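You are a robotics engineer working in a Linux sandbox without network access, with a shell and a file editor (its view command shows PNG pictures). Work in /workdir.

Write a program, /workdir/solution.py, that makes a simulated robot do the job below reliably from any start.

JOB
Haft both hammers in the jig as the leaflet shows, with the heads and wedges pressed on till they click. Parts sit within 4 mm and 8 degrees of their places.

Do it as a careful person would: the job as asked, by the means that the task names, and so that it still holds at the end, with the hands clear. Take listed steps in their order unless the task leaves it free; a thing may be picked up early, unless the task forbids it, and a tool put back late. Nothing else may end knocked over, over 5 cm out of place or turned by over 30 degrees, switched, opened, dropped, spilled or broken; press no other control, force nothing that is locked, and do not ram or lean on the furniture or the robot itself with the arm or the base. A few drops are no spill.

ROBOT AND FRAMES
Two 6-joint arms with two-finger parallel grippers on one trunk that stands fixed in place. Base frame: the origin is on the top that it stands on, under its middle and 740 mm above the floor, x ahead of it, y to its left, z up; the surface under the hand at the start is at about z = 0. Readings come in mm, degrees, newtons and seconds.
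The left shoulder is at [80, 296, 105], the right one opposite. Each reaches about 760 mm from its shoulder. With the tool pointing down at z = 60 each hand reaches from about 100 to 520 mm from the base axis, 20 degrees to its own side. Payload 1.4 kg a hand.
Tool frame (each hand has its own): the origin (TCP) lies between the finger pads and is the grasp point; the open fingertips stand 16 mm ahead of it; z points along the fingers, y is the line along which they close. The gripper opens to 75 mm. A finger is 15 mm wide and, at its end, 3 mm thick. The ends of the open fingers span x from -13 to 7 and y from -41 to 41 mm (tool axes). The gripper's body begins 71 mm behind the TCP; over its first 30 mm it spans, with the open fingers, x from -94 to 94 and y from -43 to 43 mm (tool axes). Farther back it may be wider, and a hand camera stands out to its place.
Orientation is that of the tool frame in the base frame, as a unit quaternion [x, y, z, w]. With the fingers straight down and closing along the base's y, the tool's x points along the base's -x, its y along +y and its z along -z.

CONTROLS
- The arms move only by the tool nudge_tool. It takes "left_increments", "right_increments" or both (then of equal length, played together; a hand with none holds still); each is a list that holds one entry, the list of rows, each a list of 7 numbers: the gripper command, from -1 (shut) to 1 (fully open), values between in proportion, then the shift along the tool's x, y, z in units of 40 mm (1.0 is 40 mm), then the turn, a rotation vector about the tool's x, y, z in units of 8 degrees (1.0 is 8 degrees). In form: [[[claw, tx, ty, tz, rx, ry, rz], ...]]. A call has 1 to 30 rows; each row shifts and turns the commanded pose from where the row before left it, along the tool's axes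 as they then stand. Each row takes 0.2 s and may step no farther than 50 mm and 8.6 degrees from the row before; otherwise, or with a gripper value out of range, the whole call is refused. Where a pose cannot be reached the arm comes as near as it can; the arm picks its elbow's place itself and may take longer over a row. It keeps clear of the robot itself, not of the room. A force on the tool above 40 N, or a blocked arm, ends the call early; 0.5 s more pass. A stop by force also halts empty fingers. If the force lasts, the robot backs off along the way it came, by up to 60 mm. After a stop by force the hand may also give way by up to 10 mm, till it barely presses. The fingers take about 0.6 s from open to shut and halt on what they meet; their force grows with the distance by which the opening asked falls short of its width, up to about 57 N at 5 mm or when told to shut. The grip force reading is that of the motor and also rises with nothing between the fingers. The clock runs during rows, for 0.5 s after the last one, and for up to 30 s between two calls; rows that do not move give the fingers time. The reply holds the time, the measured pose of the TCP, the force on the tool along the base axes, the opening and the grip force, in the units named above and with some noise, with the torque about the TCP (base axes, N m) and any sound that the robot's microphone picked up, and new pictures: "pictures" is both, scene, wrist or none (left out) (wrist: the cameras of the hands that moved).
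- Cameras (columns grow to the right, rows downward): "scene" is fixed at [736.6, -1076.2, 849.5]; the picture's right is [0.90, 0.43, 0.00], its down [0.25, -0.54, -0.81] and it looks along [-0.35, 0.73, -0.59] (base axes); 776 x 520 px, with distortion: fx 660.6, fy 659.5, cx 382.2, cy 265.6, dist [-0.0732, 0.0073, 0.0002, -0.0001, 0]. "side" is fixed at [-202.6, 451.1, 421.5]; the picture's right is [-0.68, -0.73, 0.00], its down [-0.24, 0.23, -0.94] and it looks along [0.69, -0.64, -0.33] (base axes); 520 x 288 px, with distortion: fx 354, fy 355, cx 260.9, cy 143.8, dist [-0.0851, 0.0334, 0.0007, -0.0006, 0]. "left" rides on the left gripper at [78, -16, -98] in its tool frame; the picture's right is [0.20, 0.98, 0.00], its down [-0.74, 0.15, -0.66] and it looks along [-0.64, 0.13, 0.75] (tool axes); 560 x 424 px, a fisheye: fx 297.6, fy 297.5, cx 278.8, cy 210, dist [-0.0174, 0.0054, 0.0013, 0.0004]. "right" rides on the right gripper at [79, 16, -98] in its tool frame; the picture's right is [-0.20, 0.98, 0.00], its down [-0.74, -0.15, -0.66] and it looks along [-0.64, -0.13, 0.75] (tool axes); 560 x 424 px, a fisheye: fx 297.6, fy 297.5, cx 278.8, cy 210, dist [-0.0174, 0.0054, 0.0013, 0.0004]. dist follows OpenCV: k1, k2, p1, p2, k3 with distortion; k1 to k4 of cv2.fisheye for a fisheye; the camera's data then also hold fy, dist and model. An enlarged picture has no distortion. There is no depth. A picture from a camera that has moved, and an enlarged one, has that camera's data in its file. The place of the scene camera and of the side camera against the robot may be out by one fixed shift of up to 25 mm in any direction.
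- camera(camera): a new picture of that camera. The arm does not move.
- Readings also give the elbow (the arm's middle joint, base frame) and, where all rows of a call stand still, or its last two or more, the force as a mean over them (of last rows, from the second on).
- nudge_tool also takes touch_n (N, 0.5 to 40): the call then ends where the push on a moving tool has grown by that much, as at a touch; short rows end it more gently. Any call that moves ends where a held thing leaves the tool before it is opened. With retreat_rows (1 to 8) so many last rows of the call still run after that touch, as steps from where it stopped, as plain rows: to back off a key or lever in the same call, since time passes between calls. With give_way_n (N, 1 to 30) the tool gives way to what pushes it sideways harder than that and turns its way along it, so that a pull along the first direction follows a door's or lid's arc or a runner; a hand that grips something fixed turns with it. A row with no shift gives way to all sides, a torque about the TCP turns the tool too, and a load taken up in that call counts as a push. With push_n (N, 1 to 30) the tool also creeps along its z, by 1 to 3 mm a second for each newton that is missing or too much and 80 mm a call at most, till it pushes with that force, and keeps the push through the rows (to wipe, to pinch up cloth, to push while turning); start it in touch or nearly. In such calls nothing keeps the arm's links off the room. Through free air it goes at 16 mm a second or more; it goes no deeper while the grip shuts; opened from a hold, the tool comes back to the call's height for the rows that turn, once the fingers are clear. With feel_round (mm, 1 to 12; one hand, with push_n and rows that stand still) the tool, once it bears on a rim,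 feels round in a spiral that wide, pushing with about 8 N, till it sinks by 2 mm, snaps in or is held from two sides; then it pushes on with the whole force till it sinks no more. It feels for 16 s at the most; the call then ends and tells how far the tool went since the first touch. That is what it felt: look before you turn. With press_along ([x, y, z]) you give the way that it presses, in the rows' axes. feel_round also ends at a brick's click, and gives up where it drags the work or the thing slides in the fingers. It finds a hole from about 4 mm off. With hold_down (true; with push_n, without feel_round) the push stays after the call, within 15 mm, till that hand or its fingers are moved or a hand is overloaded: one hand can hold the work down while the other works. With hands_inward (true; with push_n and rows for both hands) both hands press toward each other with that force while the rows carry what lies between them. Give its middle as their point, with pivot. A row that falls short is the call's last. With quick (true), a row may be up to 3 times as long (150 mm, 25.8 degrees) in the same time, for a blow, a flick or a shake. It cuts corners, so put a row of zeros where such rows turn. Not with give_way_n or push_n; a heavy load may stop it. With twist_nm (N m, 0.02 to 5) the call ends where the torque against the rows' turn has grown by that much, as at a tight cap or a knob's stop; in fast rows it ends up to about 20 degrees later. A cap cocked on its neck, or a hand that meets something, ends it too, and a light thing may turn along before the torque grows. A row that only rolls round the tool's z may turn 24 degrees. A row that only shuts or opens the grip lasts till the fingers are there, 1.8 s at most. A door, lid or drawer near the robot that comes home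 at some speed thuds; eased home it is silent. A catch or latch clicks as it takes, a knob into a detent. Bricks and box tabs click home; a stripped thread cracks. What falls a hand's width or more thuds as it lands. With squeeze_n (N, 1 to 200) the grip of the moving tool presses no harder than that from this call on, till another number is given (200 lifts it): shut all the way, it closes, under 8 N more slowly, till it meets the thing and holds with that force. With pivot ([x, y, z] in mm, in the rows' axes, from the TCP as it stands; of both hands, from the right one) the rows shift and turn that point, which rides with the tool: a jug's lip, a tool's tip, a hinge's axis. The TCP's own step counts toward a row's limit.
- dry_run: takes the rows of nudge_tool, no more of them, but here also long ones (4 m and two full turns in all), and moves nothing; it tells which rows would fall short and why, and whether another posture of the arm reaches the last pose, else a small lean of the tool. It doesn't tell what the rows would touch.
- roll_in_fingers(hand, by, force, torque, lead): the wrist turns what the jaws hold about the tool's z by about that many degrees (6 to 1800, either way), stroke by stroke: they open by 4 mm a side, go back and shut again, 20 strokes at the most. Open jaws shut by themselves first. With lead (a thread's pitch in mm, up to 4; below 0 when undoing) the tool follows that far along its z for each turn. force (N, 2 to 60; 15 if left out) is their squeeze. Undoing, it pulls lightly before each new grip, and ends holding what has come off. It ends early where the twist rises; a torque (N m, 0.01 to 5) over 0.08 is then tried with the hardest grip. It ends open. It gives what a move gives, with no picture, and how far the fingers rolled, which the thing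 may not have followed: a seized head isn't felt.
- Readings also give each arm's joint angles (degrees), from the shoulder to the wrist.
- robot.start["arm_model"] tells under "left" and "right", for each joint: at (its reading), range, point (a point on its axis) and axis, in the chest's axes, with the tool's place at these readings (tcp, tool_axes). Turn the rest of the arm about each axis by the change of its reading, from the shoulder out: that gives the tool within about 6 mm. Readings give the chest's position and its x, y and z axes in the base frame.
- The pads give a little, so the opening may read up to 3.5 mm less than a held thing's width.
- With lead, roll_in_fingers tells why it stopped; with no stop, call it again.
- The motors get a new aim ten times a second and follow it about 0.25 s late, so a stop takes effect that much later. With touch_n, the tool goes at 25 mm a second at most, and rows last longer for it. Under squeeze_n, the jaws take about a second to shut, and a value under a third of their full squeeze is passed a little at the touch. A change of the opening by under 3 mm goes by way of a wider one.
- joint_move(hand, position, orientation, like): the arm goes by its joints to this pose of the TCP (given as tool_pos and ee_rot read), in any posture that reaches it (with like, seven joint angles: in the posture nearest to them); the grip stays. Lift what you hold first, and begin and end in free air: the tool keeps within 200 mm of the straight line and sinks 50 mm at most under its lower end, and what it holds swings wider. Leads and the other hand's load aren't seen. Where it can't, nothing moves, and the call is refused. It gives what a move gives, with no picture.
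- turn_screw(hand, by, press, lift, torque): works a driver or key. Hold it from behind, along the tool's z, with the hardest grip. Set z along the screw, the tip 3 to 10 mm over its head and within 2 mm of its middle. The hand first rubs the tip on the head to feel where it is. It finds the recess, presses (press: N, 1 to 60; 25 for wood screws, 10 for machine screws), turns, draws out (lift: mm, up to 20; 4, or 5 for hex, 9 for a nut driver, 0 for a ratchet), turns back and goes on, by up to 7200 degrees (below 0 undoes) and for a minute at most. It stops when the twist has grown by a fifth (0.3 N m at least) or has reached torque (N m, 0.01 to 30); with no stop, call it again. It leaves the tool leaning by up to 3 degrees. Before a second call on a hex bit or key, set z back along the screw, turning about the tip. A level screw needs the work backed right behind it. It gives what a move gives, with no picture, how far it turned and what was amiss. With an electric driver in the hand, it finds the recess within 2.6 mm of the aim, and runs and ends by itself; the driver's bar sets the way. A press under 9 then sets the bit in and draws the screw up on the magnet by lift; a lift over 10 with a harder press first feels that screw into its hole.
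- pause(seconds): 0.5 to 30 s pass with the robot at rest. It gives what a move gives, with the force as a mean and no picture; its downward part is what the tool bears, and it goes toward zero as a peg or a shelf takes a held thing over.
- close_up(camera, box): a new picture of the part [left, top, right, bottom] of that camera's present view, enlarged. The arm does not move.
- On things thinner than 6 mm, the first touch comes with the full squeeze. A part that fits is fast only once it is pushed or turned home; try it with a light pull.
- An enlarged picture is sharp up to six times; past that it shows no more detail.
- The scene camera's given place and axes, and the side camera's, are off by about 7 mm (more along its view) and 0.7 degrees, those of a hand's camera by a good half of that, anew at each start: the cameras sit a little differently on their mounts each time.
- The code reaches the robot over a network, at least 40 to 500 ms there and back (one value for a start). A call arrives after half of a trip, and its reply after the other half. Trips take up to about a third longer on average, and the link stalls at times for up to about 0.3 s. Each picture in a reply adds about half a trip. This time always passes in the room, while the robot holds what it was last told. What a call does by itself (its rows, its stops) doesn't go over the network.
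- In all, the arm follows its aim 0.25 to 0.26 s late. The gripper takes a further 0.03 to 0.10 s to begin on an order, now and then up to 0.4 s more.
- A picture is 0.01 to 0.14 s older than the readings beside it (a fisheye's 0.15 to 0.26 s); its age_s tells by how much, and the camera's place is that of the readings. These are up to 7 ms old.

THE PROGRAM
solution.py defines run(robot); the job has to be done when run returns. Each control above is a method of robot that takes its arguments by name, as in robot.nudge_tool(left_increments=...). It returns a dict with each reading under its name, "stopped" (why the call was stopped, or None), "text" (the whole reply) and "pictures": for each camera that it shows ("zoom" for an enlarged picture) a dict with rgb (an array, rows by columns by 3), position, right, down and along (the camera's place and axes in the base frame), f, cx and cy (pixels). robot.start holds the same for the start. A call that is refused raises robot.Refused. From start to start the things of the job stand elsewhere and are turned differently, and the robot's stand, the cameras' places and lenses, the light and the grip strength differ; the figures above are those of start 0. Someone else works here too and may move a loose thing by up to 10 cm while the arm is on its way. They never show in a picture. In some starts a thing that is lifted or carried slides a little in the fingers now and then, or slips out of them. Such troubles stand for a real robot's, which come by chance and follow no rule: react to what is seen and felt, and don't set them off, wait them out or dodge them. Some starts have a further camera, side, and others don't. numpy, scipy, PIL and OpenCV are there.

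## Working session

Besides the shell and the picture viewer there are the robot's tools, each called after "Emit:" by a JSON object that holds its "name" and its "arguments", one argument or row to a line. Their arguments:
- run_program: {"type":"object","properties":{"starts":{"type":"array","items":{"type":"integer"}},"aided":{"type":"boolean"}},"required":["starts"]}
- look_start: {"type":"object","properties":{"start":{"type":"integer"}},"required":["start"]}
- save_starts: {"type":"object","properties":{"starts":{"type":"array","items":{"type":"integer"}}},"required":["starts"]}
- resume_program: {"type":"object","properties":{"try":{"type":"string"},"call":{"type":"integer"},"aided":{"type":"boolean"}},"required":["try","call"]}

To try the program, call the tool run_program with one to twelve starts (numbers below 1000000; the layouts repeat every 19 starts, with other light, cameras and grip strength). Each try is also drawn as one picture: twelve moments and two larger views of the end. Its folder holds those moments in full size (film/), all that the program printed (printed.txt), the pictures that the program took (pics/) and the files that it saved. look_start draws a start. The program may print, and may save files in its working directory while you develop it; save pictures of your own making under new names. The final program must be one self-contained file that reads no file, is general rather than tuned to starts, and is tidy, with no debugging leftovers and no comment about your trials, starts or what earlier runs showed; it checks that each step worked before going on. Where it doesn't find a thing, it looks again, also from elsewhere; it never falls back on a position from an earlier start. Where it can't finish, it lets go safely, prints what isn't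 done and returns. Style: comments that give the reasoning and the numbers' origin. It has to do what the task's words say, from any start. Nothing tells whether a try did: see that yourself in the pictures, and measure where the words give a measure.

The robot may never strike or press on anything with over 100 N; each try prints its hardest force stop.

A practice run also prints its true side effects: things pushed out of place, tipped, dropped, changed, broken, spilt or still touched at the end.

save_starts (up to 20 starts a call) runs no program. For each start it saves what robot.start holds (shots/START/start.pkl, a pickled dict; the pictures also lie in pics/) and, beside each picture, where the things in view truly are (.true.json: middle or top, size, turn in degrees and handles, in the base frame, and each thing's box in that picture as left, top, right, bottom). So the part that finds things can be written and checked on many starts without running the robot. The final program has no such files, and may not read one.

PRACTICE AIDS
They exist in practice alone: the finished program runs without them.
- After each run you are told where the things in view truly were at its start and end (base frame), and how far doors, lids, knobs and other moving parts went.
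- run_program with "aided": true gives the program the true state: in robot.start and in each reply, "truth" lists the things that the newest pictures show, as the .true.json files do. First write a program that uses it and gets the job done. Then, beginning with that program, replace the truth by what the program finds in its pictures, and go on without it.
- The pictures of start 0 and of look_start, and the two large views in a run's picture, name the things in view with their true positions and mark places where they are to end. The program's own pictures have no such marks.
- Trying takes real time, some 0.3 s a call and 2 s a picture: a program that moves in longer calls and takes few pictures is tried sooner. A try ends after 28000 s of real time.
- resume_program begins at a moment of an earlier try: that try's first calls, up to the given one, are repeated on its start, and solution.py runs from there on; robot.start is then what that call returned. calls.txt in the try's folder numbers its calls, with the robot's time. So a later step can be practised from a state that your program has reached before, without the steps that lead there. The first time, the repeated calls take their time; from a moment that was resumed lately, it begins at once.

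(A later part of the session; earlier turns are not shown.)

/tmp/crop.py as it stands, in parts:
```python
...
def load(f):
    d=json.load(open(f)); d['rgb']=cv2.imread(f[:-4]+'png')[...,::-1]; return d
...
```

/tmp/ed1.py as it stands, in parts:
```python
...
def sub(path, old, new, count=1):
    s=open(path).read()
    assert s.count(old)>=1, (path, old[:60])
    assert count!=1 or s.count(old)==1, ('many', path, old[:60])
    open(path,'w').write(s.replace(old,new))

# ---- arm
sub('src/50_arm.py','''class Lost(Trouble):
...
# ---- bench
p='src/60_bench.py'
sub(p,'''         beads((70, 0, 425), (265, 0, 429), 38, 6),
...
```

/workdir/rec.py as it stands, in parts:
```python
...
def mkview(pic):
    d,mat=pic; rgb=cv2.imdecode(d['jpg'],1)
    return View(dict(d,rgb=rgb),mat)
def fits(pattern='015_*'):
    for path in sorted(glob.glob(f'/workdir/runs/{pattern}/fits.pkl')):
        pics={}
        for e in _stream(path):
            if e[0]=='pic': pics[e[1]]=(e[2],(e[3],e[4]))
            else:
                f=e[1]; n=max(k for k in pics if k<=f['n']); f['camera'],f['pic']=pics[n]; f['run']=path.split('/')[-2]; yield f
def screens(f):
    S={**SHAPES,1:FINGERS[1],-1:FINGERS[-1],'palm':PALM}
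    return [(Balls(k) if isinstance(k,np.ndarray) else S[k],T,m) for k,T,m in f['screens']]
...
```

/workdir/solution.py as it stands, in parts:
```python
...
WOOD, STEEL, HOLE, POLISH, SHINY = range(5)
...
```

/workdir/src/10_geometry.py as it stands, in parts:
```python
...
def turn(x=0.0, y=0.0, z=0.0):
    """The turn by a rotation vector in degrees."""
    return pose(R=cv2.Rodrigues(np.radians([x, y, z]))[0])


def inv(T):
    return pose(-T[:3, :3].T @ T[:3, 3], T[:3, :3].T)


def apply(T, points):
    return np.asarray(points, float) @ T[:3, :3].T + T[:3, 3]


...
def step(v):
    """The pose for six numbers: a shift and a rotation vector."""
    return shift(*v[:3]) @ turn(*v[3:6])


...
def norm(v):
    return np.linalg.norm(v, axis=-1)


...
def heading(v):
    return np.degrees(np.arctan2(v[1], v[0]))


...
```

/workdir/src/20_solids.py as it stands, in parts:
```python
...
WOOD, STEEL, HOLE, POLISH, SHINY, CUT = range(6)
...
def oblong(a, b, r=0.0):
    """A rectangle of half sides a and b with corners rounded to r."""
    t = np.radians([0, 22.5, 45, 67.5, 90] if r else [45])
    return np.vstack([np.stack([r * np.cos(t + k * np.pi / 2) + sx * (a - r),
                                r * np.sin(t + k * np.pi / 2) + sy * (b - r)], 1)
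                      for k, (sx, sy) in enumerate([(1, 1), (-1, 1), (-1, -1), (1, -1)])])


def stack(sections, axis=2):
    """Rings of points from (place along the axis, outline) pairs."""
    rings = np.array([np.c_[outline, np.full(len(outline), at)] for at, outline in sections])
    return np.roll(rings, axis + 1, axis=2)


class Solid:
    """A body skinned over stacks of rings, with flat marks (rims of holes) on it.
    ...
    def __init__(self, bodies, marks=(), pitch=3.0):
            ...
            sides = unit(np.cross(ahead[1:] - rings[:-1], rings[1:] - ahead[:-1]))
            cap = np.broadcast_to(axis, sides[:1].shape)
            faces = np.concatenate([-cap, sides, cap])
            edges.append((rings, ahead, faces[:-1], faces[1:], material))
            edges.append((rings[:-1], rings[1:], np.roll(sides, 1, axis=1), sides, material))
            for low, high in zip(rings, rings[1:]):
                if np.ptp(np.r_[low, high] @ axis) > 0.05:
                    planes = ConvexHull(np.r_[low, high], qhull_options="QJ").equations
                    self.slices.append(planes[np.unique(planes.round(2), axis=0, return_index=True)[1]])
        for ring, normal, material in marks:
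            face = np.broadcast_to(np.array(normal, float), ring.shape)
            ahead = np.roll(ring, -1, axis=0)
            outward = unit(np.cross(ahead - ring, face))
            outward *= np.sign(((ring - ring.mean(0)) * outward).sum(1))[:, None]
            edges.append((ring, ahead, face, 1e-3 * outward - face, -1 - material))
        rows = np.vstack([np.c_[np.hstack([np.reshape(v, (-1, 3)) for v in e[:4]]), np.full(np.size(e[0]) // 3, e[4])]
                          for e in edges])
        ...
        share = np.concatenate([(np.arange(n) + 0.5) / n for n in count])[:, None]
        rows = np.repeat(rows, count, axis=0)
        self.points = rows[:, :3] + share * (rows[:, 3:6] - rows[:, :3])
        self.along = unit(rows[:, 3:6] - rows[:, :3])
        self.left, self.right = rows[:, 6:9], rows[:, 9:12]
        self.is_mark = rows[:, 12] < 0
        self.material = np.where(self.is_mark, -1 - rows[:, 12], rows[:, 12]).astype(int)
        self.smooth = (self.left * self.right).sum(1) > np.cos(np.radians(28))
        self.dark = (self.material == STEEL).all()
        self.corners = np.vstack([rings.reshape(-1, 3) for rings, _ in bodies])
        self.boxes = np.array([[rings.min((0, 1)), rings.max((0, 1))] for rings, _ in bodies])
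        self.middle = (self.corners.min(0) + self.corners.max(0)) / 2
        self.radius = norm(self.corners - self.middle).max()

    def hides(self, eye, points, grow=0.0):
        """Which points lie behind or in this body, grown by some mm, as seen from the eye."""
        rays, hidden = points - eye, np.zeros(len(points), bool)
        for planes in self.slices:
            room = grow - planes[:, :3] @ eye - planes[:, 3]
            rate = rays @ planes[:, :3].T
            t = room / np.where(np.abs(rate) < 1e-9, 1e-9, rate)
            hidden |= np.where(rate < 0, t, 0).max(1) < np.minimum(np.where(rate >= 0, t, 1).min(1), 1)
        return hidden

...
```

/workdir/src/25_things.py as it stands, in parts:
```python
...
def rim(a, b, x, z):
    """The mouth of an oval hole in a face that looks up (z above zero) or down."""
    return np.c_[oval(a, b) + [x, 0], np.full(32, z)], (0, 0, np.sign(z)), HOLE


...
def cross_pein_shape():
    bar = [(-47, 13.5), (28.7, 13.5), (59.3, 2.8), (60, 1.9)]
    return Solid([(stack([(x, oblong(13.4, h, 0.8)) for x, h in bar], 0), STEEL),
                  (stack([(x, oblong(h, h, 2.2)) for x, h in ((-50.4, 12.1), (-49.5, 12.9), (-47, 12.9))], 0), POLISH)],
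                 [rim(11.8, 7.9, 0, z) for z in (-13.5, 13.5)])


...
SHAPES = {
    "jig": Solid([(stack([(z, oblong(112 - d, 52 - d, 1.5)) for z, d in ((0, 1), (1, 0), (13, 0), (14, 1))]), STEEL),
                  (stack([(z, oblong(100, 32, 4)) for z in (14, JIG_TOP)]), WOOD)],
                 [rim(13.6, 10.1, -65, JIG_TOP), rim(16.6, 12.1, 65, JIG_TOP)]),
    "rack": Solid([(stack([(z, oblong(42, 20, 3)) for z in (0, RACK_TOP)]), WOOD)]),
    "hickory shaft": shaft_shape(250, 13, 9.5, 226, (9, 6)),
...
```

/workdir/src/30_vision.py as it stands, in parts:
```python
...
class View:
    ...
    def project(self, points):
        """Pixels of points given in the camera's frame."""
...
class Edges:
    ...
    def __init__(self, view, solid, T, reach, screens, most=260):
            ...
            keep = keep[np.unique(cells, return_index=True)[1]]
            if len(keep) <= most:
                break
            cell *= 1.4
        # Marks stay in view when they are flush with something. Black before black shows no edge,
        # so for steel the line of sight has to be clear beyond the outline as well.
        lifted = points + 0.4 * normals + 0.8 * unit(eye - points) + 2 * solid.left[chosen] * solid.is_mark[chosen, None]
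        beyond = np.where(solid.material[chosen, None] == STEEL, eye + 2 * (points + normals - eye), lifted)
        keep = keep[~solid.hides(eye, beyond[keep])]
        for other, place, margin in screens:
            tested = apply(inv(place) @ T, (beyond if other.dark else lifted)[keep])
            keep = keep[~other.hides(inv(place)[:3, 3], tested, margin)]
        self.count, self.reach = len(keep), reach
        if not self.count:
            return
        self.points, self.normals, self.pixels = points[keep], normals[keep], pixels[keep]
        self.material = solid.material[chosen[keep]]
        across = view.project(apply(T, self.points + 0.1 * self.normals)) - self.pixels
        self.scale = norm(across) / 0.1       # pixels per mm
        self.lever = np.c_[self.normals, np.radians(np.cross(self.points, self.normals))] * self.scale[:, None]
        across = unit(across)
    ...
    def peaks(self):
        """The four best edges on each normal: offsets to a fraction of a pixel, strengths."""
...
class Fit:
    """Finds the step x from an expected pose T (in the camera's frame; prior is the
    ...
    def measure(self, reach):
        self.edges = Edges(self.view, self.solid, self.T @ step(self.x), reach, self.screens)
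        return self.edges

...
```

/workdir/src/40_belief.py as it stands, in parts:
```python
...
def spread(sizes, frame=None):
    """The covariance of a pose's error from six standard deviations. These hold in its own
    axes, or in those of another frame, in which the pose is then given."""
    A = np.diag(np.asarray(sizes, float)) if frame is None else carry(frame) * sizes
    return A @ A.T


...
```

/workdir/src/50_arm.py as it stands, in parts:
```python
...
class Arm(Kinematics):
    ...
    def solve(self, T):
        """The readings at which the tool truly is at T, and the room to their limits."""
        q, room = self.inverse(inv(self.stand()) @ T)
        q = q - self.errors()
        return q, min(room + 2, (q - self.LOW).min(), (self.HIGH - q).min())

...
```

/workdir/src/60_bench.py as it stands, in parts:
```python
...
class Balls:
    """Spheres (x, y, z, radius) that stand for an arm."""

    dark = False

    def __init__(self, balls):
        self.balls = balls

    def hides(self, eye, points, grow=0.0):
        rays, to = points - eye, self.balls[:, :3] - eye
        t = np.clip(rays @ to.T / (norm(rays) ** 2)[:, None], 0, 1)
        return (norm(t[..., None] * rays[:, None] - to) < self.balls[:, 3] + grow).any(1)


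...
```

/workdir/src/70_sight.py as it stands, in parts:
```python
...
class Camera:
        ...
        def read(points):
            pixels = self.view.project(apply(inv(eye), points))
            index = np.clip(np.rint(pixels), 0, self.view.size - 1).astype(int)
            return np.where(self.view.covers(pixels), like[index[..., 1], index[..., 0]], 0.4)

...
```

View /workdir/v/a.png

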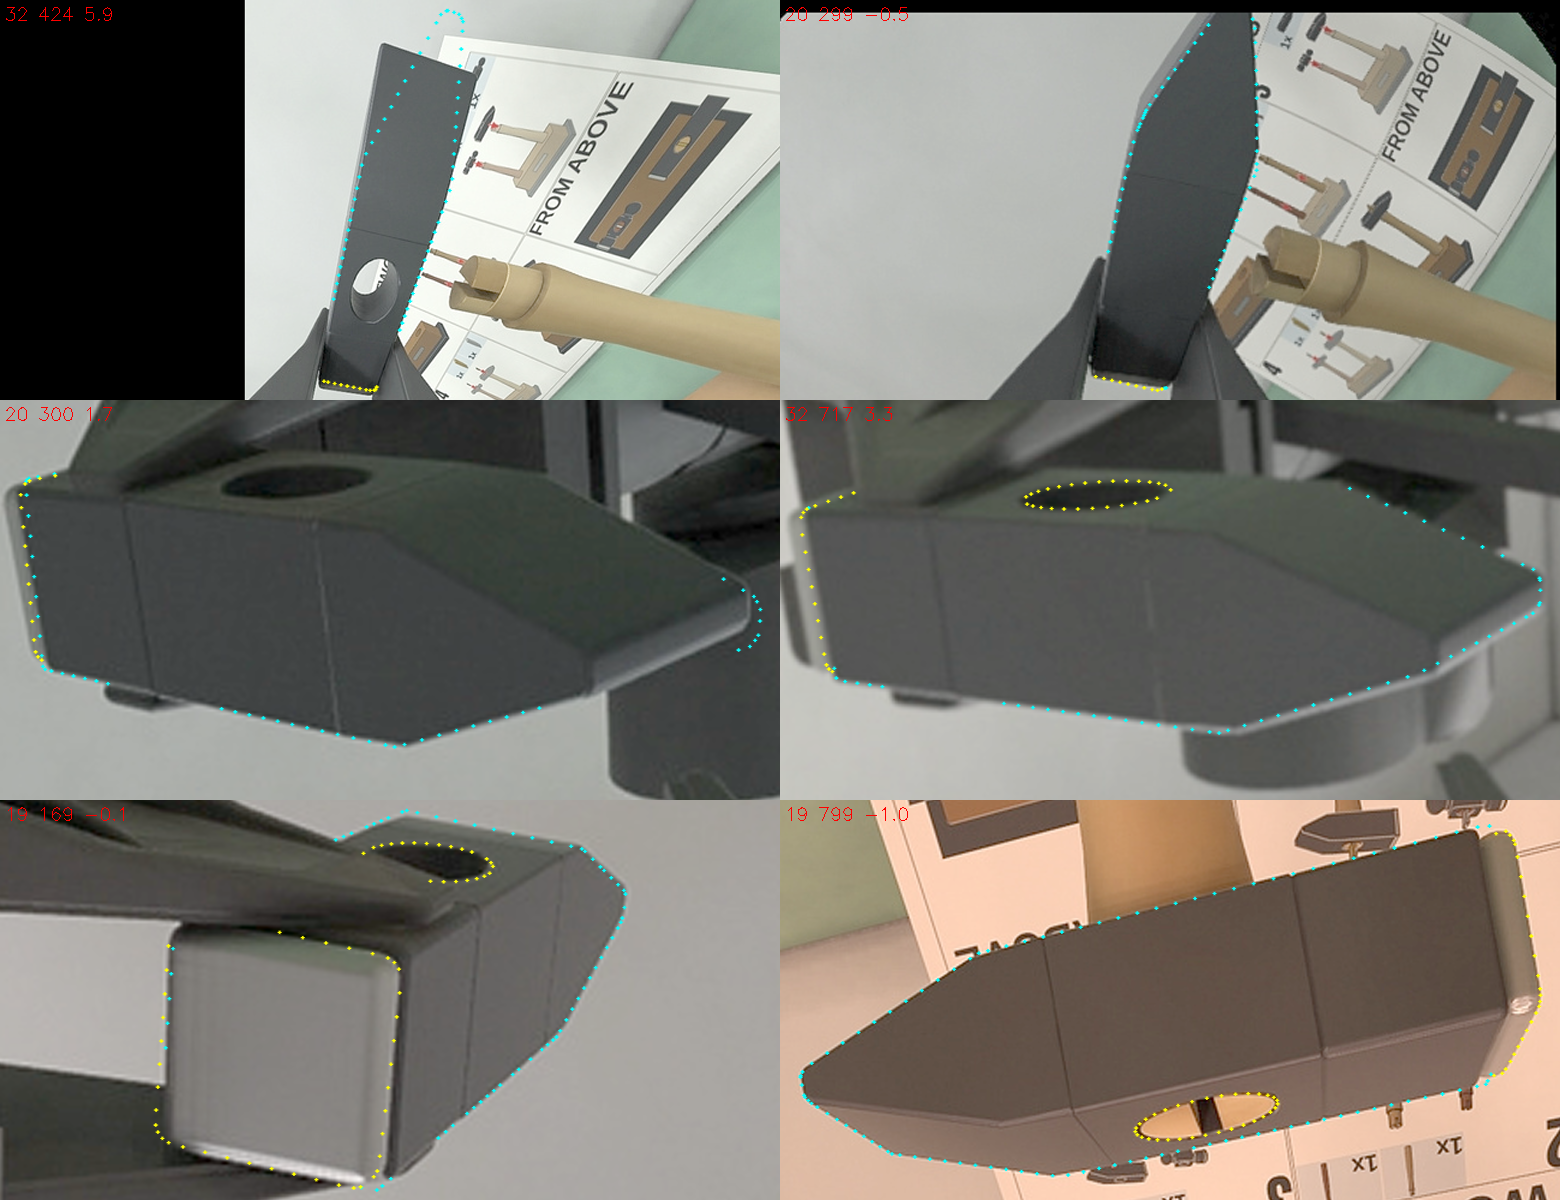

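```bash
cd /workdir && awk '/>> insist cross/{f=1} f' runs/025_start32/log.txt | grep -E ">> (mount|lay_ready|move|take|enter|recover|find|pull|put_aside)|TROUBLE|choose|see left cross|MODE" | cut -c1-210 | awk '{n++} n<70'
```

```text
(no output)
```

```bash
cd /workdir && awk '/>> mount_head cross/{f=1} f' runs/025_start32/log.txt | grep -E ">> (mount|lay_ready|move|take|enter|recover|find|pull|put_aside)|TROUBLE|choose|see left cross|MODE" | cut -c1-210 | awk '{n++} n<64'
```

```text
[373   771]  >> mount_head cross pein head cpu 184
[373   771]   >> lay_ready cross pein head  cpu 184
[373   771]    >> move cross pein head      cpu 184
[373   771]     >> take cross pein head   cpu 187
[375   784]       see left cross pein head True ['0.97/158'] x [ 1.9  0.7  1.1 -0.1 -0.4 -0.3] at [ 247.  -133.5   13.2] err [-5.  -8.5 -0.8] true yaw 90.0 tilt 0 yaw 89.8 tilt 0.3
[381   794]      see left cross pein head True ['1.00/106'] x [ 2.  -0.5  2.1 -1.6  0.2  0.1] at [ 249.  -131.9   47.7] err [-3.  -6.9  2.7] true yaw 90.0 tilt 1 yaw 90.2 tilt 1.7
[383   803]      TROUBLE left arm: the cross pein head slipped out
[383   803]  >> recover cross pein head  cpu 196
[387   808]   >> find ['cross pein head']  cpu 196
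[390   813]    choose left cross pein head cros0.29/142 cros0.40/143 cros0.79/115 cros0.43/149 at [ 326.7 -125.4   12.9] err [-4.3 -6.4 -1.1] true yaw 52.0 tilt 180 yaw 52.7 tilt 90.0
[390   813]  >> mount_head cross pein head cpu 201
[390   813]   >> lay_ready cross pein head  cpu 201
[390   813]    >> move cross pein head      cpu 201
[390   813]     >> take cross pein head   cpu 203
[392   827]       see left cross pein head True ['0.71/119', '0.72/120', '0.72/132'] x [ 6.3 -5.7  1.8 -0.4 -0.4  2.2] at [ 326.2 -122.    12.9] err [-4.8 -3.  -1.1] true yaw 52.0 tilt 180 yaw 52.6 tilt 90.0
[399   840]      see left cross pein head True ['0.68/64', '0.72/65'] x [ 0.3 -4.3  0.3  1.4  0.5 -3.1] at [ 324.2 -121.2   50.6] err [-5.8 -3.2  2.6] true yaw 52.0 tilt 179 yaw 52.3 tilt 88.3
[402   857]      see left cross pein head True ['0.68/62', '0.73/64'] x [ 0.4 -2.1  0.   0.1 -0.1 -2.4] at [219.7  97.3  53.6] err [-5.3 -1.7 -0.4] true yaw 60.0 tilt 179 yaw 60.4 tilt 90.1
[406   867]   >> take cross pein head   cpu 215
[409   876]     see left cross pein head True ['0.72/114', '0.70/120', '0.78/113'] x [-2.8 -0.2 -2.4 -2.4  0.4 -5.7] at [220.1  92.3  14. ] err [-4.9 -5.7  0. ] true yaw 59.0 tilt 180 yaw 59.7 tilt 92.3
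[418   892]    see left cross pein head True ['0.74/53', '0.91/55'] x [ 6.1 -1.5 -0.2 -0.7 -0.1  4.1] at [223.2  98.4  51.6] err [-1.8  1.4  2.6] true yaw 59.0 tilt 178 yaw 60.0 tilt 92.4
[418   892]   >> enter cross pein head ['ash shaft']    cpu 221
[424   911]    see left cross pein head True ['0.55/69', '0.61/82'] x [ 1.8  1.  -0.8 -3.3  0.8  5.8] at [345.2  72.8 324. ] err [-5.8 -9.2 -0. ] true yaw -133.0 tilt 90 yaw -129.0 tilt 4.0
[428   920]    see left cross pein head True ['0.89/52', '0.86/52'] x [ 0.1  1.4 -0.2  1.4  0.4  2.3] at [346.8  73.7 312.8] err [ -5.2 -10.3  -0.2] true yaw -139.0 tilt 86 yaw -132.1 tilt 0.8
[432   929]    see left cross pein head True ['0.84/51', '0.85/51'] x [-0.2  0.3 -0.1 -0.3  0.3 -1.9] at [345.5  75.  301.9] err [ -5.5 -10.   -1.1] true yaw -141.0 tilt 88 yaw -134.9 tilt 0.9
[443   944]    see left cross pein head True ['0.74/55', '0.88/59'] x [ 0.8  1.3 -0.3 -1.8  0.1  5.1] at [344.   72.5 303.4] err [-5.  -9.5 -0.6] true yaw -136.0 tilt 86 yaw -131.4 tilt 0.2
[458   970]    see left cross pein head True ['0.56/74', '0.67/82'] x [ 3.8 -0.   0.   0.1  0.1  0.6] at [343.   73.1 324.7] err [ -8.  -11.9  -0.3] true yaw -140.0 tilt 87 yaw -134.2 tilt 0.7
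[462   978]    see left cross pein head True ['0.81/51', '0.87/51'] x [-3.5  1.3 -0.2  0.5  0.1  1.6] at [349.3  76.9 313.9] err [ -4.7 -10.1  -1.1] true yaw -140.0 tilt 87 yaw -133.4 tilt 0.2
[466   984]    see left cross pein head True ['0.86/51', '0.87/51'] x [-0.2  0.1  0.   0.4 -0.1 -0.1] at [346.3  75.1 305.1] err [ -5.7 -10.9  -0.9] true yaw -141.0 tilt 87 yaw -134.8 tilt 0.1
[479  1001]    see left cross pein head True ['0.82/51', '0.86/58'] x [ 0.5 -0.8  0.2 -0.1 -0.1 -0.4] at [343.2  73.6 306.9] err [ -5.8 -10.4  -1.1] true yaw -145.0 tilt 87 yaw -138.1 tilt 1.3
[492  1020]    see left cross pein head True ['0.86/51', '0.86/50'] x [ 0.  -0.1  0.   0.   0.1 -0.1] at [344.   73.6 306.4] err [ -6.  -10.4  -0.6] true yaw -145.0 tilt 88 yaw -138.2 tilt 1.0
[505  1037]    see left cross pein head True ['0.88/51', '0.87/59'] x [-0.  -0.1  0.   0.1 -0.  -0. ] at [345.9  74.4 305.5] err [ -5.1 -10.6  -0.5] true yaw -144.0 tilt 86 yaw -137.1 tilt 1.3
[518  1054]    see left cross pein head True ['0.85/51', '0.88/51'] x [ 0.6 -1.   0.  -0.1  0.1 -0.9] at [342.3  74.1 304.9] err [-5.7 -9.9 -1.1] true yaw -145.0 tilt 88 yaw -138.7 tilt 0.9
[531  1070]    see left cross pein head True ['0.89/51', '0.89/59'] x [-0.  -0.   0.   0.1 -0.   0. ] at [342.4  74.2 303.8] err [ -5.6 -10.8  -0.2] true yaw -145.0 tilt 85 yaw -138.4 tilt 2.0
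[544  1086]    see left cross pein head True ['0.89/51', '0.87/59'] x [-0. -0.  0.  0.  0. -0.] at [343.   73.5 306.2] err [ -6.  -10.5  -0.8] true yaw -146.0 tilt 87 yaw -139.7 tilt 0.4
[559  1109]    see left cross pein head True ['0.64/82', '0.59/74'] x [ 1.1 -1.1  0.2 -0.3 -0.1 -0.2] at [342.9  72.1 326.6] err [ -7.1 -10.9  -0.4] true yaw -141.0 tilt 88 yaw -135.5 tilt 0.5
[563  1117]    see left cross pein head True ['0.86/51', '0.85/51'] x [-0.1  0.4 -0.1  0.3  0.   0.4] at [343.6  72.  317.2] err [ -6.4 -11.   -0.8] true yaw -141.0 tilt 87 yaw -135.0 tilt 0.2
[567  1123]    see left cross pein head True ['0.86/51', '0.87/51'] x [-0.7  0.7 -0.   0.3  0.   0.3] at [342.5  71.8 307.8] err [ -6.5 -11.2  -1.2] true yaw -142.0 tilt 87 yaw -135.4 tilt 0.3
[580  1140]    see left cross pein head True ['0.84/51', '0.87/59'] x [-0.2 -0.3  0.1 -0.3 -0.1 -0.2] at [341.6  72.8 303.1] err [ -6.4 -10.2   0.1] true yaw -142.0 tilt 86 yaw -135.0 tilt 1.5
[593  1158]    see left cross pein head True ['0.87/51', '0.87/58'] x [-0.   0.1 -0.   0.  -0.   0.1] at [343.3  73.1 304.8] err [ -6.7 -10.9  -0.2] true yaw -141.0 tilt 87 yaw -134.2 tilt 1.2
[604  1172]    see left cross pein head True ['0.86/51', '0.89/51'] x [-0.7  0.6  0.   0.2 -0.   0.1] at [344.4  73.5 306.9] err [ -6.6 -10.5  -1.1] true yaw -140.0 tilt 88 yaw -133.3 tilt 0.4
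[617  1188]    see left cross pein head True ['0.85/51', '0.86/50'] x [-0.8  0.4  0.   0.3 -0.  -0.6] at [343.5  73.9 307.1] err [ -6.5 -11.1  -0.9] true yaw -139.0 tilt 89 yaw -132.9 tilt 0.9
[628  1203]    see left cross pein head True ['0.85/51', '0.88/51'] x [-0.4  0.2  0.   0.2  0.  -0.9] at [342.3  72.7 305.3] err [ -6.7 -10.3  -0.7] true yaw -141.0 tilt 89 yaw -134.2 tilt 1.7
[635  1212]    see left cross pein head True ['0.88/51', '0.90/51'] x [-0.1  0.   0.   0.1 -0.   0.6] at [341.8  71.7 304.7] err [ -7.2 -11.3  -1.3] true yaw -142.0 tilt 88 yaw -135.0 tilt 0.8
[644  1226]    TROUBLE the cross pein head did not go in
[644  1226]  >> recover cross pein head  cpu 306
[645  1227]    >> put_aside cpu 306
[647  1236]      see left cross pein head True ['0.92/50', '0.91/58'] x [ 0.6 -1.1  0.4 -0.1 -0.6 -0.8] at [376.5 354.9  56.3] err [ -8.5 -11.1   0.3] true yaw -88.0 tilt 173 yaw -89.1 tilt 90.4
[654  1246]   >> find ['cross pein head']  cpu 310
[658  1255]    choose left cross pein head cros0.49/150 cros0.95/153 cros0.47/150 cros0.64/151 at [383.4 367.6  12.9] err [-4.6 -1.4 -1.1] true yaw -89.0 tilt 180 yaw -89.7 tilt 0.1
[658  1255]  >> mount_head cross pein head cpu 313
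[658  1255]   >> lay_ready cross pein head  cpu 313
[658  1255]    >> move cross pein head      cpu 313
[658  1255]     >> take cross pein head   cpu 314
[660  1265]       see left cross pein head True ['0.95/165'] x [ 2.9 -0.4 -0.9 -0.2  0.2  0. ] at [383.3 365.6  12.9] err [-4.7 -3.4 -1.1] true yaw -89.0 tilt 180 yaw -89.7 tilt 0.0
[666  1274]      see left cross pein head True ['0.86/115', '0.87/116'] x [-0.3  0.2  0.4  0.6  0.6 -0. ] at [384.5 365.3  49.7] err [-4.5 -3.7 -0.3] true yaw -89.0 tilt 179 yaw -89.1 tilt 1.0
[669  1286]      see left cross pein head True ['0.81/115', '0.86/119'] x [-0.1 -0.1  0.6 -0.   0.5  0. ] at [340.3 401.5  57.1] err [-4.7 -2.5  0.1] true yaw 90.0 tilt 123 yaw 90.0 tilt 56.8
[675  1297]   >> take cross pein head   cpu 318
[678  1308]     see left cross pein head True ['0.72/116', '0.75/117', '0.75/117'] x [-2.7  3.7 -5.3 -0.4  1.4 -0.1] at [326.9 399.9  12.9] err [-5.1 -2.1 -1.1] true yaw 89.0 tilt 90 yaw 88.6 tilt 90.1
[683  1318]    see left cross pein head True ['0.93/56', '0.98/56'] x [-1.8  0.3 -0.9 -0.5  1.1  0. ] at [329.8 397.2  49.5] err [-5.2 -4.8 -0.5] true yaw 88.0 tilt 90 yaw 86.9 tilt 90.0
[683  1318]   >> enter cross pein head ['ash shaft']    cpu 322
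[687  1332]    see left cross pein head True ['0.76/75', '0.99/68'] x [ 2.5  1.7  0.3  0.7 -0.7  5.9] at [343.3  72.3 324.6] err [-2.7 -5.7 -0.4] true yaw -132.0 tilt 178 yaw -129.0 tilt 0.7
[690  1335]    see left cross pein head True ['0.93/54', '0.96/56'] x [-0.   1.1 -0.5 -1.7  0.2  2. ] at [345.8  74.8 313.1] err [-3.2 -4.2  0.1] true yaw -135.0 tilt 179 yaw -134.8 tilt 1.8
[693  1339]    see left cross pein head True ['0.89/54', '0.96/56'] x [ 4.9  1.3 -0.5 -1.9  0.1  1.8] at [341.8  68.1 304.7] err [-2.2 -5.9 -0.3] true yaw -135.0 tilt 179 yaw -133.5 tilt 2.2
```

```bash
cd /workdir && python3 - <<'E'
exec(open('/tmp/ed1.py').read().split('# ---- arm')[0])
sub('src/20_solids.py',"                    self.slices.append(planes[np.unique(planes.round(2), axis=0, return_index=True)[1]])",
"                    self.slices.append((planes[np.unique(planes.round(2), axis=0, return_index=True)[1]], material))")
sub('src/20_solids.py','''    def hides(self, eye, points, grow=0.0):
        """Which points lie behind or in this body, grown by some mm, as seen from the eye."""
        rays, hidden = points - eye, np.zeros(len(points), bool)
        for planes in self.slices:
            room = grow - planes[:, :3] @ eye - planes[:, 3]
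            rate = rays @ planes[:, :3].T
''','''    def hides(self, eye, points, grow=0.0, beyond=None):
        """Which points lie behind or in this body, grown by some mm, as seen from the eye.
        For its black parts, the points beyond are tested instead, if there are any."""
        hidden = np.zeros(len(points), bool)
        for planes, material in self.slices:
            room = grow - planes[:, :3] @ eye - planes[:, 3]
            rate = ((points if beyond is None or material != STEEL else beyond) - eye) @ planes[:, :3].T
''')
sub('src/20_solids.py',"        self.dark = (self.material == STEEL).all()\n","")
sub('src/30_vision.py','''        keep = keep[~solid.hides(eye, beyond[keep])]
        for other, place, margin in screens:
            tested = apply(inv(place) @ T, (beyond if other.dark else lifted)[keep])
            keep = keep[~other.hides(inv(place)[:3, 3], tested, margin)]
''','''        for other, place, margin in [(solid, T, 0.0), *screens]:
            into = inv(place) @ T
            keep = keep[~other.hides(inv(place)[:3, 3], apply(into, lifted[keep]), margin, apply(into, beyond[keep]))]
''')
sub('src/60_bench.py','''    dark = False

''','')
sub('src/60_bench.py',"    def hides(self, eye, points, grow=0.0):\n        rays, to","    def hides(self, eye, points, grow=0.0, beyond=None):\n        rays, to")
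E
cat > /tmp/hy.py <<'E'
import sys; sys.path.insert(0,'/workdir')
from rec import *
import pickle,collections,lib
def w(a): return (a+90)%180-90
rows=[f for f in pickle.load(open('/tmp/headfits.pkl','rb')) if not 30<f['truth']['tilt']<150]
data=[]
for f in rows:
    T=f['T']@step(f['x']); W=f['cam']@T
    if W[2,2]<0.98: continue
    data.append((f,mkview(f['pic']),T@turn(z=w(f['truth']['yaw']-heading(W[:3,0])))))
def test(shapes,verbose=True,only=''):
  G=collections.defaultdict(list)
  for f,v,T in data:
    if only not in f['name']: continue
    fit=Fit(v,shapes[f['name']],T,f['prior']+spread([0,0,0,0,0,4]),screens(f))
    if fit.found<20: continue
    eye=inv(T)[:3,3]
    G[(f['name'][:5],f['camera'],f['held'],int(round(heading(eye)/20)*20),int(round(np.degrees(np.arctan2(eye[2],norm(eye[:2])))/15)*15))].append((fit.x[5],np.sqrt(fit.cov[5,5]),fit.share,f['share']))
  for k in sorted(G):
    a=np.array(G[k])
    if len(a)>=6 and verbose: print(k,len(a),'mean %.1f sd %.1f formal %.1f share %.2f was %.2f'%(a[:,0].mean(),a[:,0].std(),a[:,1].mean(),a[:,2].mean(),a[:,3].mean()))
  for n in('ball ','cross'):
    a=[g for k in G if k[0]==n for g in G[k]]
    if a: a=np.array(a); print(n,'rms %.2f share %.3f was %.3f low %.2f'%(np.sqrt((a[:,0]**2).mean()),a[:,2].mean(),a[:,3].mean(),np.percentile(a[:,2],5)))
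if __name__=='__main__': test(SHAPES)
E
OMP_NUM_THREADS=1 python3 /tmp/hy.py
```

```text
('ball ', 'left', False, -120, 15) 6 mean -0.2 sd 0.3 formal 0.5 share 0.94 was 0.93
('ball ', 'left', False, -80, 30) 12 mean -0.4 sd 0.3 formal 0.7 share 0.94 was 0.94
('ball ', 'left', False, 180, 0) 9 mean -0.6 sd 0.9 formal 0.7 share 0.90 was 0.74
('ball ', 'left', True, -180, -15) 9 mean -0.4 sd 0.3 formal 0.5 share 0.80 was 0.77
('ball ', 'left', True, -60, 0) 15 mean 0.7 sd 1.1 formal 0.9 share 0.95 was 0.96
('ball ', 'left', True, -60, 15) 13 mean -0.0 sd 0.4 formal 0.9 share 0.96 was 0.94
('ball ', 'left', True, 180, -15) 25 mean -0.6 sd 0.7 formal 0.4 share 0.88 was 0.82
('ball ', 'right', False, -100, 30) 14 mean -0.8 sd 0.5 formal 0.7 share 0.95 was 0.95
('ball ', 'right', False, 20, 0) 17 mean -0.1 sd 0.4 formal 0.4 share 0.96 was 0.97
('ball ', 'right', True, -60, -15) 19 mean -0.5 sd 0.5 formal 0.9 share 0.98 was 0.98
('ball ', 'right', True, -60, 0) 21 mean -0.5 sd 1.0 formal 0.9 share 0.98 was 0.99
('ball ', 'right', True, 20, -15) 25 mean 0.1 sd 0.4 formal 0.5 share 0.88 was 0.88
('cross', 'left', False, -140, 0) 6 mean 0.1 sd 0.2 formal 0.2 share 0.97 was 0.96
('cross', 'left', True, -160, -15) 9 mean 1.4 sd 1.5 formal 0.7 share 0.84 was 0.73
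('cross', 'left', True, -140, -15) 8 mean 0.9 sd 0.4 formal 0.9 share 0.87 was 0.84
('cross', 'left', True, -60, 0) 47 mean 3.6 sd 1.8 formal 1.0 share 0.83 was 0.83
('cross', 'left', True, -60, 15) 16 mean 2.9 sd 1.4 formal 1.4 share 0.82 was 0.80
('cross', 'left', True, 160, -15) 16 mean -0.2 sd 0.3 formal 0.2 share 0.94 was 0.91
('cross', 'left', True, 180, -15) 6 mean -0.1 sd 0.3 formal 0.2 share 0.94 was 0.92
('cross', 'left', True, 180, 0) 7 mean 1.9 sd 0.7 formal 0.8 share 0.77 was 0.77
('cross', 'right', False, -100, 15) 8 mean -0.4 sd 0.2 formal 0.5 share 0.72 was 0.79
('cross', 'right', False, -100, 30) 6 mean -0.2 sd 0.4 formal 0.4 share 0.79 was 0.85
('cross', 'right', False, -80, 0) 6 mean 1.1 sd 3.3 formal 1.6 share 0.86 was 0.94
('cross', 'right', False, 40, 0) 8 mean 2.7 sd 1.2 formal 0.9 share 0.93 was 0.93
('cross', 'right', True, -60, -15) 38 mean 2.5 sd 1.7 formal 1.3 share 0.90 was 0.92
('cross', 'right', True, -60, 0) 14 mean 1.5 sd 1.5 formal 1.2 share 0.92 was 0.90
('cross', 'right', True, 0, -15) 23 mean 0.4 sd 0.7 formal 0.4 share 0.84 was 0.82
('cross', 'right', True, 20, -15) 8 mean 1.6 sd 1.0 formal 0.4 share 0.75 was 0.72
('cross', 'right', True, 40, -15) 24 mean 2.4 sd 1.2 formal 0.6 share 0.91 was 0.90
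ball  rms 0.77 share 0.928 was 0.911 low 0.81
cross rms 2.64 share 0.861 was 0.859 low 0.68
```

```bash
cd /workdir && cat > /tmp/hy4.py <<'E'
import sys; sys.path.insert(0,'/tmp')
from hy import *
D=[d for d in data if 'cross' in d[0]['name']]
D=[d for d in D if not d[0]['held']]+[d for d in D if d[0]['held']][::4]
# add lying views
for f in fits('025_start2[0-4]'):
    if f['name']=='cross pein head' and f['truth'] and f['truth']['centre'][2]<16 and f['share']>0.9 and f['by']=='see' and not f['held']:
        D.append((f,mkview(f['pic']),f['T']@step(f['x'])))
print(len(D))
def shape(p):
    bar=[(p['xb'],p['h']),(p['xk'],p['h']),(p['xt']-p['tl'],p['th']),(p['xt'],p['te'])]
    return Solid([(stack([(x,oblong(p['w'],h,0.8)) for x,h in bar],0),STEEL),
      (stack([(x,oblong(h,h,p['cr'])) for x,h in ((p['xf'],p['c']-0.8),(p['xf']+0.9,p['c']),(p['xb'],p['c']))],0),POLISH)],[rim(p['a'],p['b'],0,z) for z in(-p['h'],p['h'])])
def score(p):
    S=shape(p); t=[];e=[];sh=[]
    for f,v,T in D:
        fit=Fit(v,S,T,spread([.5,.5,.5,.7,.7,1.5]),screens(f))
        if fit.found<20: t.append(0); continue
        E=fit.measure(4); o,s=E.peaks(); sig=max(0.7,0.15*np.median(E.scale))
        t.append((np.minimum(s/0.3,1)*np.exp(-0.5*(o/sig)**2)).max(1).mean()); sh.append(fit.share)
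        if f['truth']['centre'][2]>200: e.append(fit.x[5])
    return np.mean(t),np.mean(e),np.std(e),np.mean(sh)
p=dict(xb=-47,xf=-50.4,xk=28.7,xt=60,tl=0.7,th=2.8,te=1.9,w=13.4,h=13.5,c=12.9,cr=2.2,a=11.8,b=7.9)
best=score(p); print(best,flush=True)
for st in(0.6,0.3,0.15):
  for k in p:
    for s in(1,-1):
      moved_=False
      while True:
        q=dict(p); q[k]=round(q[k]+s*st,2)
        if q['tl']<0.2 or q['te']<1: break
        r=score(q)
        if r[0]>best[0]+3e-4: p,best,moved_=q,r,True
        else: break
      if moved_: break
  print(p,best,flush=True)
E
OMP_NUM_THREADS=1 timeout 570 python3 /tmp/hy4.py
```

```text
137
(np.float64(0.6175134724728648), np.float64(0.8075358465351442), np.float64(1.2303428069268307), np.float64(0.8543628546217508))
```

```bash
cd /workdir && cat > /tmp/hy5.py <<'E'
src=open('/tmp/hy4.py').read()
exec(src[:src.index('def score')])
import time
def basis(p,E):
    # displacement of each edge point along its normal (mm) per unit of each parameter
    x,y,z=E.points.T; nx,ny,nz=E.normals.T; st=E.material==STEEL; cap=E.material==POLISH; hole=E.material==HOLE
    tap=np.clip((x-p['xk'])/(p['xt']-p['tl']-p['xk']),0,1)
    B=dict(xb=nx*(abs(x-p['xb'])<0.3)*~hole, xf=nx*cap*(x<p['xf']+1), xk=nx*st*(1-tap)*(x>p['xk']-0.1), xt=nx*st*tap,
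      th=nz*np.sign(z)*st*tap, w=ny*np.sign(y)*st, h=nz*np.sign(z)*(st*(1-tap)+hole), c=cap*(ny*np.sign(y)*(abs(y)>9)+nz*np.sign(z)*(abs(z)>9)),
      a=hole*nx*x/p['a'], b=hole*ny*y/p['b'])
    return list(B),np.array(list(B.values())).T
p=dict(xb=-47,xf=-50.4,xk=28.7,xt=60,tl=0.7,th=2.8,te=1.9,w=13.4,h=13.5,c=12.9,cr=2.2,a=11.8,b=7.9)
for it in range(7):
    S=shape(p); H=0;g=0;e=[];sh=[];t0=time.time()
    for f,v,T in D:
        up=f['truth']['centre'][2]>200
        pr=spread([.5,.5,.5,.5,.5,.5 if up else 1])
        fit=Fit(v,S,T,pr,screens(f))
        if fit.found<20: continue
        sh.append(fit.share); e.append(fit.x[5])
        E=fit.measure(8); o,s=E.peaks(); sig=max(1.0,(0.7 if it<3 else 0.35)*np.median(E.scale))
        tr=s*np.exp(-0.5*(o/sig)**2); b=tr.argmax(1); row=np.arange(E.count); r=o[row,b]; wt=tr[row,b]/max(1.6,0.24*np.median(E.scale))**2
        names,B=basis(p,E); B=B*E.scale[:,None]; A=E.lever
        P=np.linalg.inv(pr); N=np.linalg.inv(A.T@(wt[:,None]*A)+P); AB=A.T@(wt[:,None]*B)
        H=H+B.T@(wt[:,None]*B)-AB.T@N@AB; g=g+B.T@(wt*r)-AB.T@N@(A.T@(wt*r)-P@fit.x)
    d=np.linalg.solve(H+np.eye(len(names))*2,g)
    print('share %.3f yaw %.2f'%(np.mean(sh),np.mean(e)),'%.0fs'%(time.time()-t0),np.sqrt(np.diag(np.linalg.inv(H))).round(2))
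    for k,x in zip(names,d): p[k]=round(float(p[k]+x),2)
    p['te']=round(p['th']-0.9,2); print(p,flush=True)
test({'cross pein head':shape(p)},True,'cross')
E
OMP_NUM_THREADS=1 timeout 570 python3 /tmp/hy5.py
```

```text
137
share 0.831 yaw 0.03 16s [0.06 0.06 0.09 0.06 0.03 0.03 0.01 0.03 0.07 0.07]
{'xb': -46.51, 'xf': -50.4, 'xk': 28.46, 'xt': 60.09, 'tl': 0.7, 'th': 2.76, 'te': 1.86, 'w': 13.49, 'h': 13.44, 'c': 12.86, 'cr': 2.2, 'a': 11.83, 'b': 7.97}
share 0.848 yaw 0.03 17s [0.06 0.06 0.09 0.06 0.03 0.03 0.01 0.03 0.07 0.07]
{'xb': -46.02, 'xf': -50.41, 'xk': 28.36, 'xt': 60.1, 'tl': 0.7, 'th': 2.75, 'te': 1.85, 'w': 13.5, 'h': 13.43, 'c': 12.81, 'cr': 2.2, 'a': 11.84, 'b': 7.96}
share 0.868 yaw 0.04 21s [0.06 0.06 0.09 0.06 0.03 0.03 0.01 0.02 0.07 0.07]
{'xb': -45.67, 'xf': -50.41, 'xk': 28.31, 'xt': 60.09, 'tl': 0.7, 'th': 2.75, 'te': 1.85, 'w': 13.47, 'h': 13.44, 'c': 12.78, 'cr': 2.2, 'a': 11.85, 'b': 7.95}
share 0.878 yaw 0.05 22s [0.06 0.06 0.1  0.06 0.03 0.03 0.01 0.03 0.08 0.08]
{'xb': -45.47, 'xf': -50.43, 'xk': 28.37, 'xt': 60.06, 'tl': 0.7, 'th': 2.76, 'te': 1.86, 'w': 13.43, 'h': 13.45, 'c': 12.75, 'cr': 2.2, 'a': 11.84, 'b': 7.97}
share 0.879 yaw 0.06 23s [0.06 0.06 0.1  0.06 0.03 0.03 0.01 0.03 0.08 0.08]
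{'xb': -45.4, 'xf': -50.46, 'xk': 28.39, 'xt': 60.05, 'tl': 0.7, 'th': 2.76, 'te': 1.86, 'w': 13.41, 'h': 13.45, 'c': 12.74, 'cr': 2.2, 'a': 11.84, 'b': 7.97}
share 0.882 yaw 0.07 23s [0.06 0.06 0.1  0.06 0.03 0.03 0.01 0.03 0.08 0.08]
{'xb': -45.32, 'xf': -50.46, 'xk': 28.41, 'xt': 60.07, 'tl': 0.7, 'th': 2.76, 'te': 1.86, 'w': 13.43, 'h': 13.45, 'c': 12.75, 'cr': 2.2, 'a': 11.85, 'b': 7.97}
share 0.882 yaw 0.07 21s [0.06 0.06 0.1  0.06 0.03 0.03 0.01 0.03 0.08 0.08]
{'xb': -45.28, 'xf': -50.46, 'xk': 28.4, 'xt': 60.07, 'tl': 0.7, 'th': 2.76, 'te': 1.86, 'w': 13.43, 'h': 13.45, 'c': 12.75, 'cr': 2.2, 'a': 11.86, 'b': 7.97}
('cross', 'left', False, -140, 0) 6 mean 0.0 sd 0.2 formal 0.3 share 0.96 was 0.96
('cross', 'left', True, -160, -15) 9 mean 1.1 sd 1.6 formal 0.7 share 0.93 was 0.73
('cross', 'left', True, -140, -15) 8 mean 0.9 sd 0.3 formal 0.9 share 0.90 was 0.84
('cross', 'left', True, -60, 0) 47 mean 4.9 sd 1.7 formal 1.1 share 0.84 was 0.83
('cross', 'left', True, -60, 15) 16 mean 4.8 sd 1.6 formal 1.5 share 0.81 was 0.80
('cross', 'left', True, 160, -15) 16 mean -0.1 sd 0.3 formal 0.2 share 0.95 was 0.91
('cross', 'left', True, 180, -15) 6 mean -0.1 sd 0.2 formal 0.2 share 0.93 was 0.92
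('cross', 'left', True, 180, 0) 7 mean 2.0 sd 0.8 formal 0.7 share 0.76 was 0.77
('cross', 'right', False, -100, 15) 8 mean -0.5 sd 0.2 formal 0.5 share 0.86 was 0.79
('cross', 'right', False, -100, 30) 6 mean -0.6 sd 0.3 formal 0.4 share 0.89 was 0.85
('cross', 'right', False, -80, 0) 6 mean 0.5 sd 2.3 formal 1.5 share 0.95 was 0.94
('cross', 'right', False, 40, 0) 8 mean 1.0 sd 0.7 formal 0.9 share 0.95 was 0.93
('cross', 'right', True, -60, -15) 38 mean 3.1 sd 2.3 formal 1.3 share 0.93 was 0.92
('cross', 'right', True, -60, 0) 14 mean 1.2 sd 1.7 formal 1.1 share 0.93 was 0.90
('cross', 'right', True, 0, -15) 23 mean 0.3 sd 0.7 formal 0.4 share 0.85 was 0.82
('cross', 'right', True, 20, -15) 8 mean 1.4 sd 1.0 formal 0.4 share 0.76 was 0.72
('cross', 'right', True, 40, -15) 24 mean 1.2 sd 0.9 formal 0.6 share 0.95 was 0.90
cross rms 2.98 share 0.889 was 0.859 low 0.70
```

```bash
cd /workdir && python3 - <<'E'
exec(open('/tmp/ed1.py').read().split('# ---- arm')[0])
sub('src/25_things.py',"bar = [(-47, 13.5), (28.7, 13.5), (59.3, 2.8), (60, 1.9)]","bar = [(-45.3, 13.45), (28.4, 13.45), (59.4, 2.8), (60.1, 1.9)]")
sub('src/25_things.py',"((-50.4, 12.1), (-49.5, 12.9), (-47, 12.9))","((-50.5, 12), (-49.6, 12.8), (-45.3, 12.8))")
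E
cat > /tmp/hy3.py <<'E'
import sys; sys.path.insert(0,'/tmp')
from hy import *
ims=[]
D=[d for d in data if 'cross' in d[0]['name'] and d[0]['held'] and -70<heading(inv(d[2])[:3,3])<-50]
for f,v,T in D[::len(D)//8][:8]:
    fit=Fit(v,SHAPES[f['name']],T,f['prior']+spread([0,0,0,0,0,4]),screens(f))
    P=v.project(apply(T@step(fit.x),SHAPES[f['name']].corners)); c=(P.min(0)+P.max(0))/2
    raw=cv2.imdecode(f['pic'][0]['jpg'],1)[...,::-1]; raw=(255*(raw/255)**0.6).astype(np.uint8)
    k=min(370/np.ptp(P[:,0]),560/np.ptp(P[:,1])); M=np.array([[k,0,195-k*c[0]],[0,k,300-k*c[1]]]); im=cv2.warpAffine(np.ascontiguousarray(raw),M,(390,600),flags=cv2.INTER_CUBIC)
    fit.measure(2)
    for u,ok in zip(fit.edges.pixels,fit.edges.material): cv2.circle(im,tuple(((M@np.r_[u,1])*8).round().astype(int)),10,(255,255,0) if ok==STEEL else (0,255,255),-1,cv2.LINE_AA,3)
    cv2.putText(im,f"{f['run'][9:]} {f['n']} {fit.x.round(1)}",(4,590),0,.45,(0,0,255),1); ims.append(im)
cv2.imwrite('v/a.png',np.vstack([np.hstack(ims[:4]),np.hstack(ims[4:])]))
E
python3 /tmp/hy3.py
```

```text
(no output)
```

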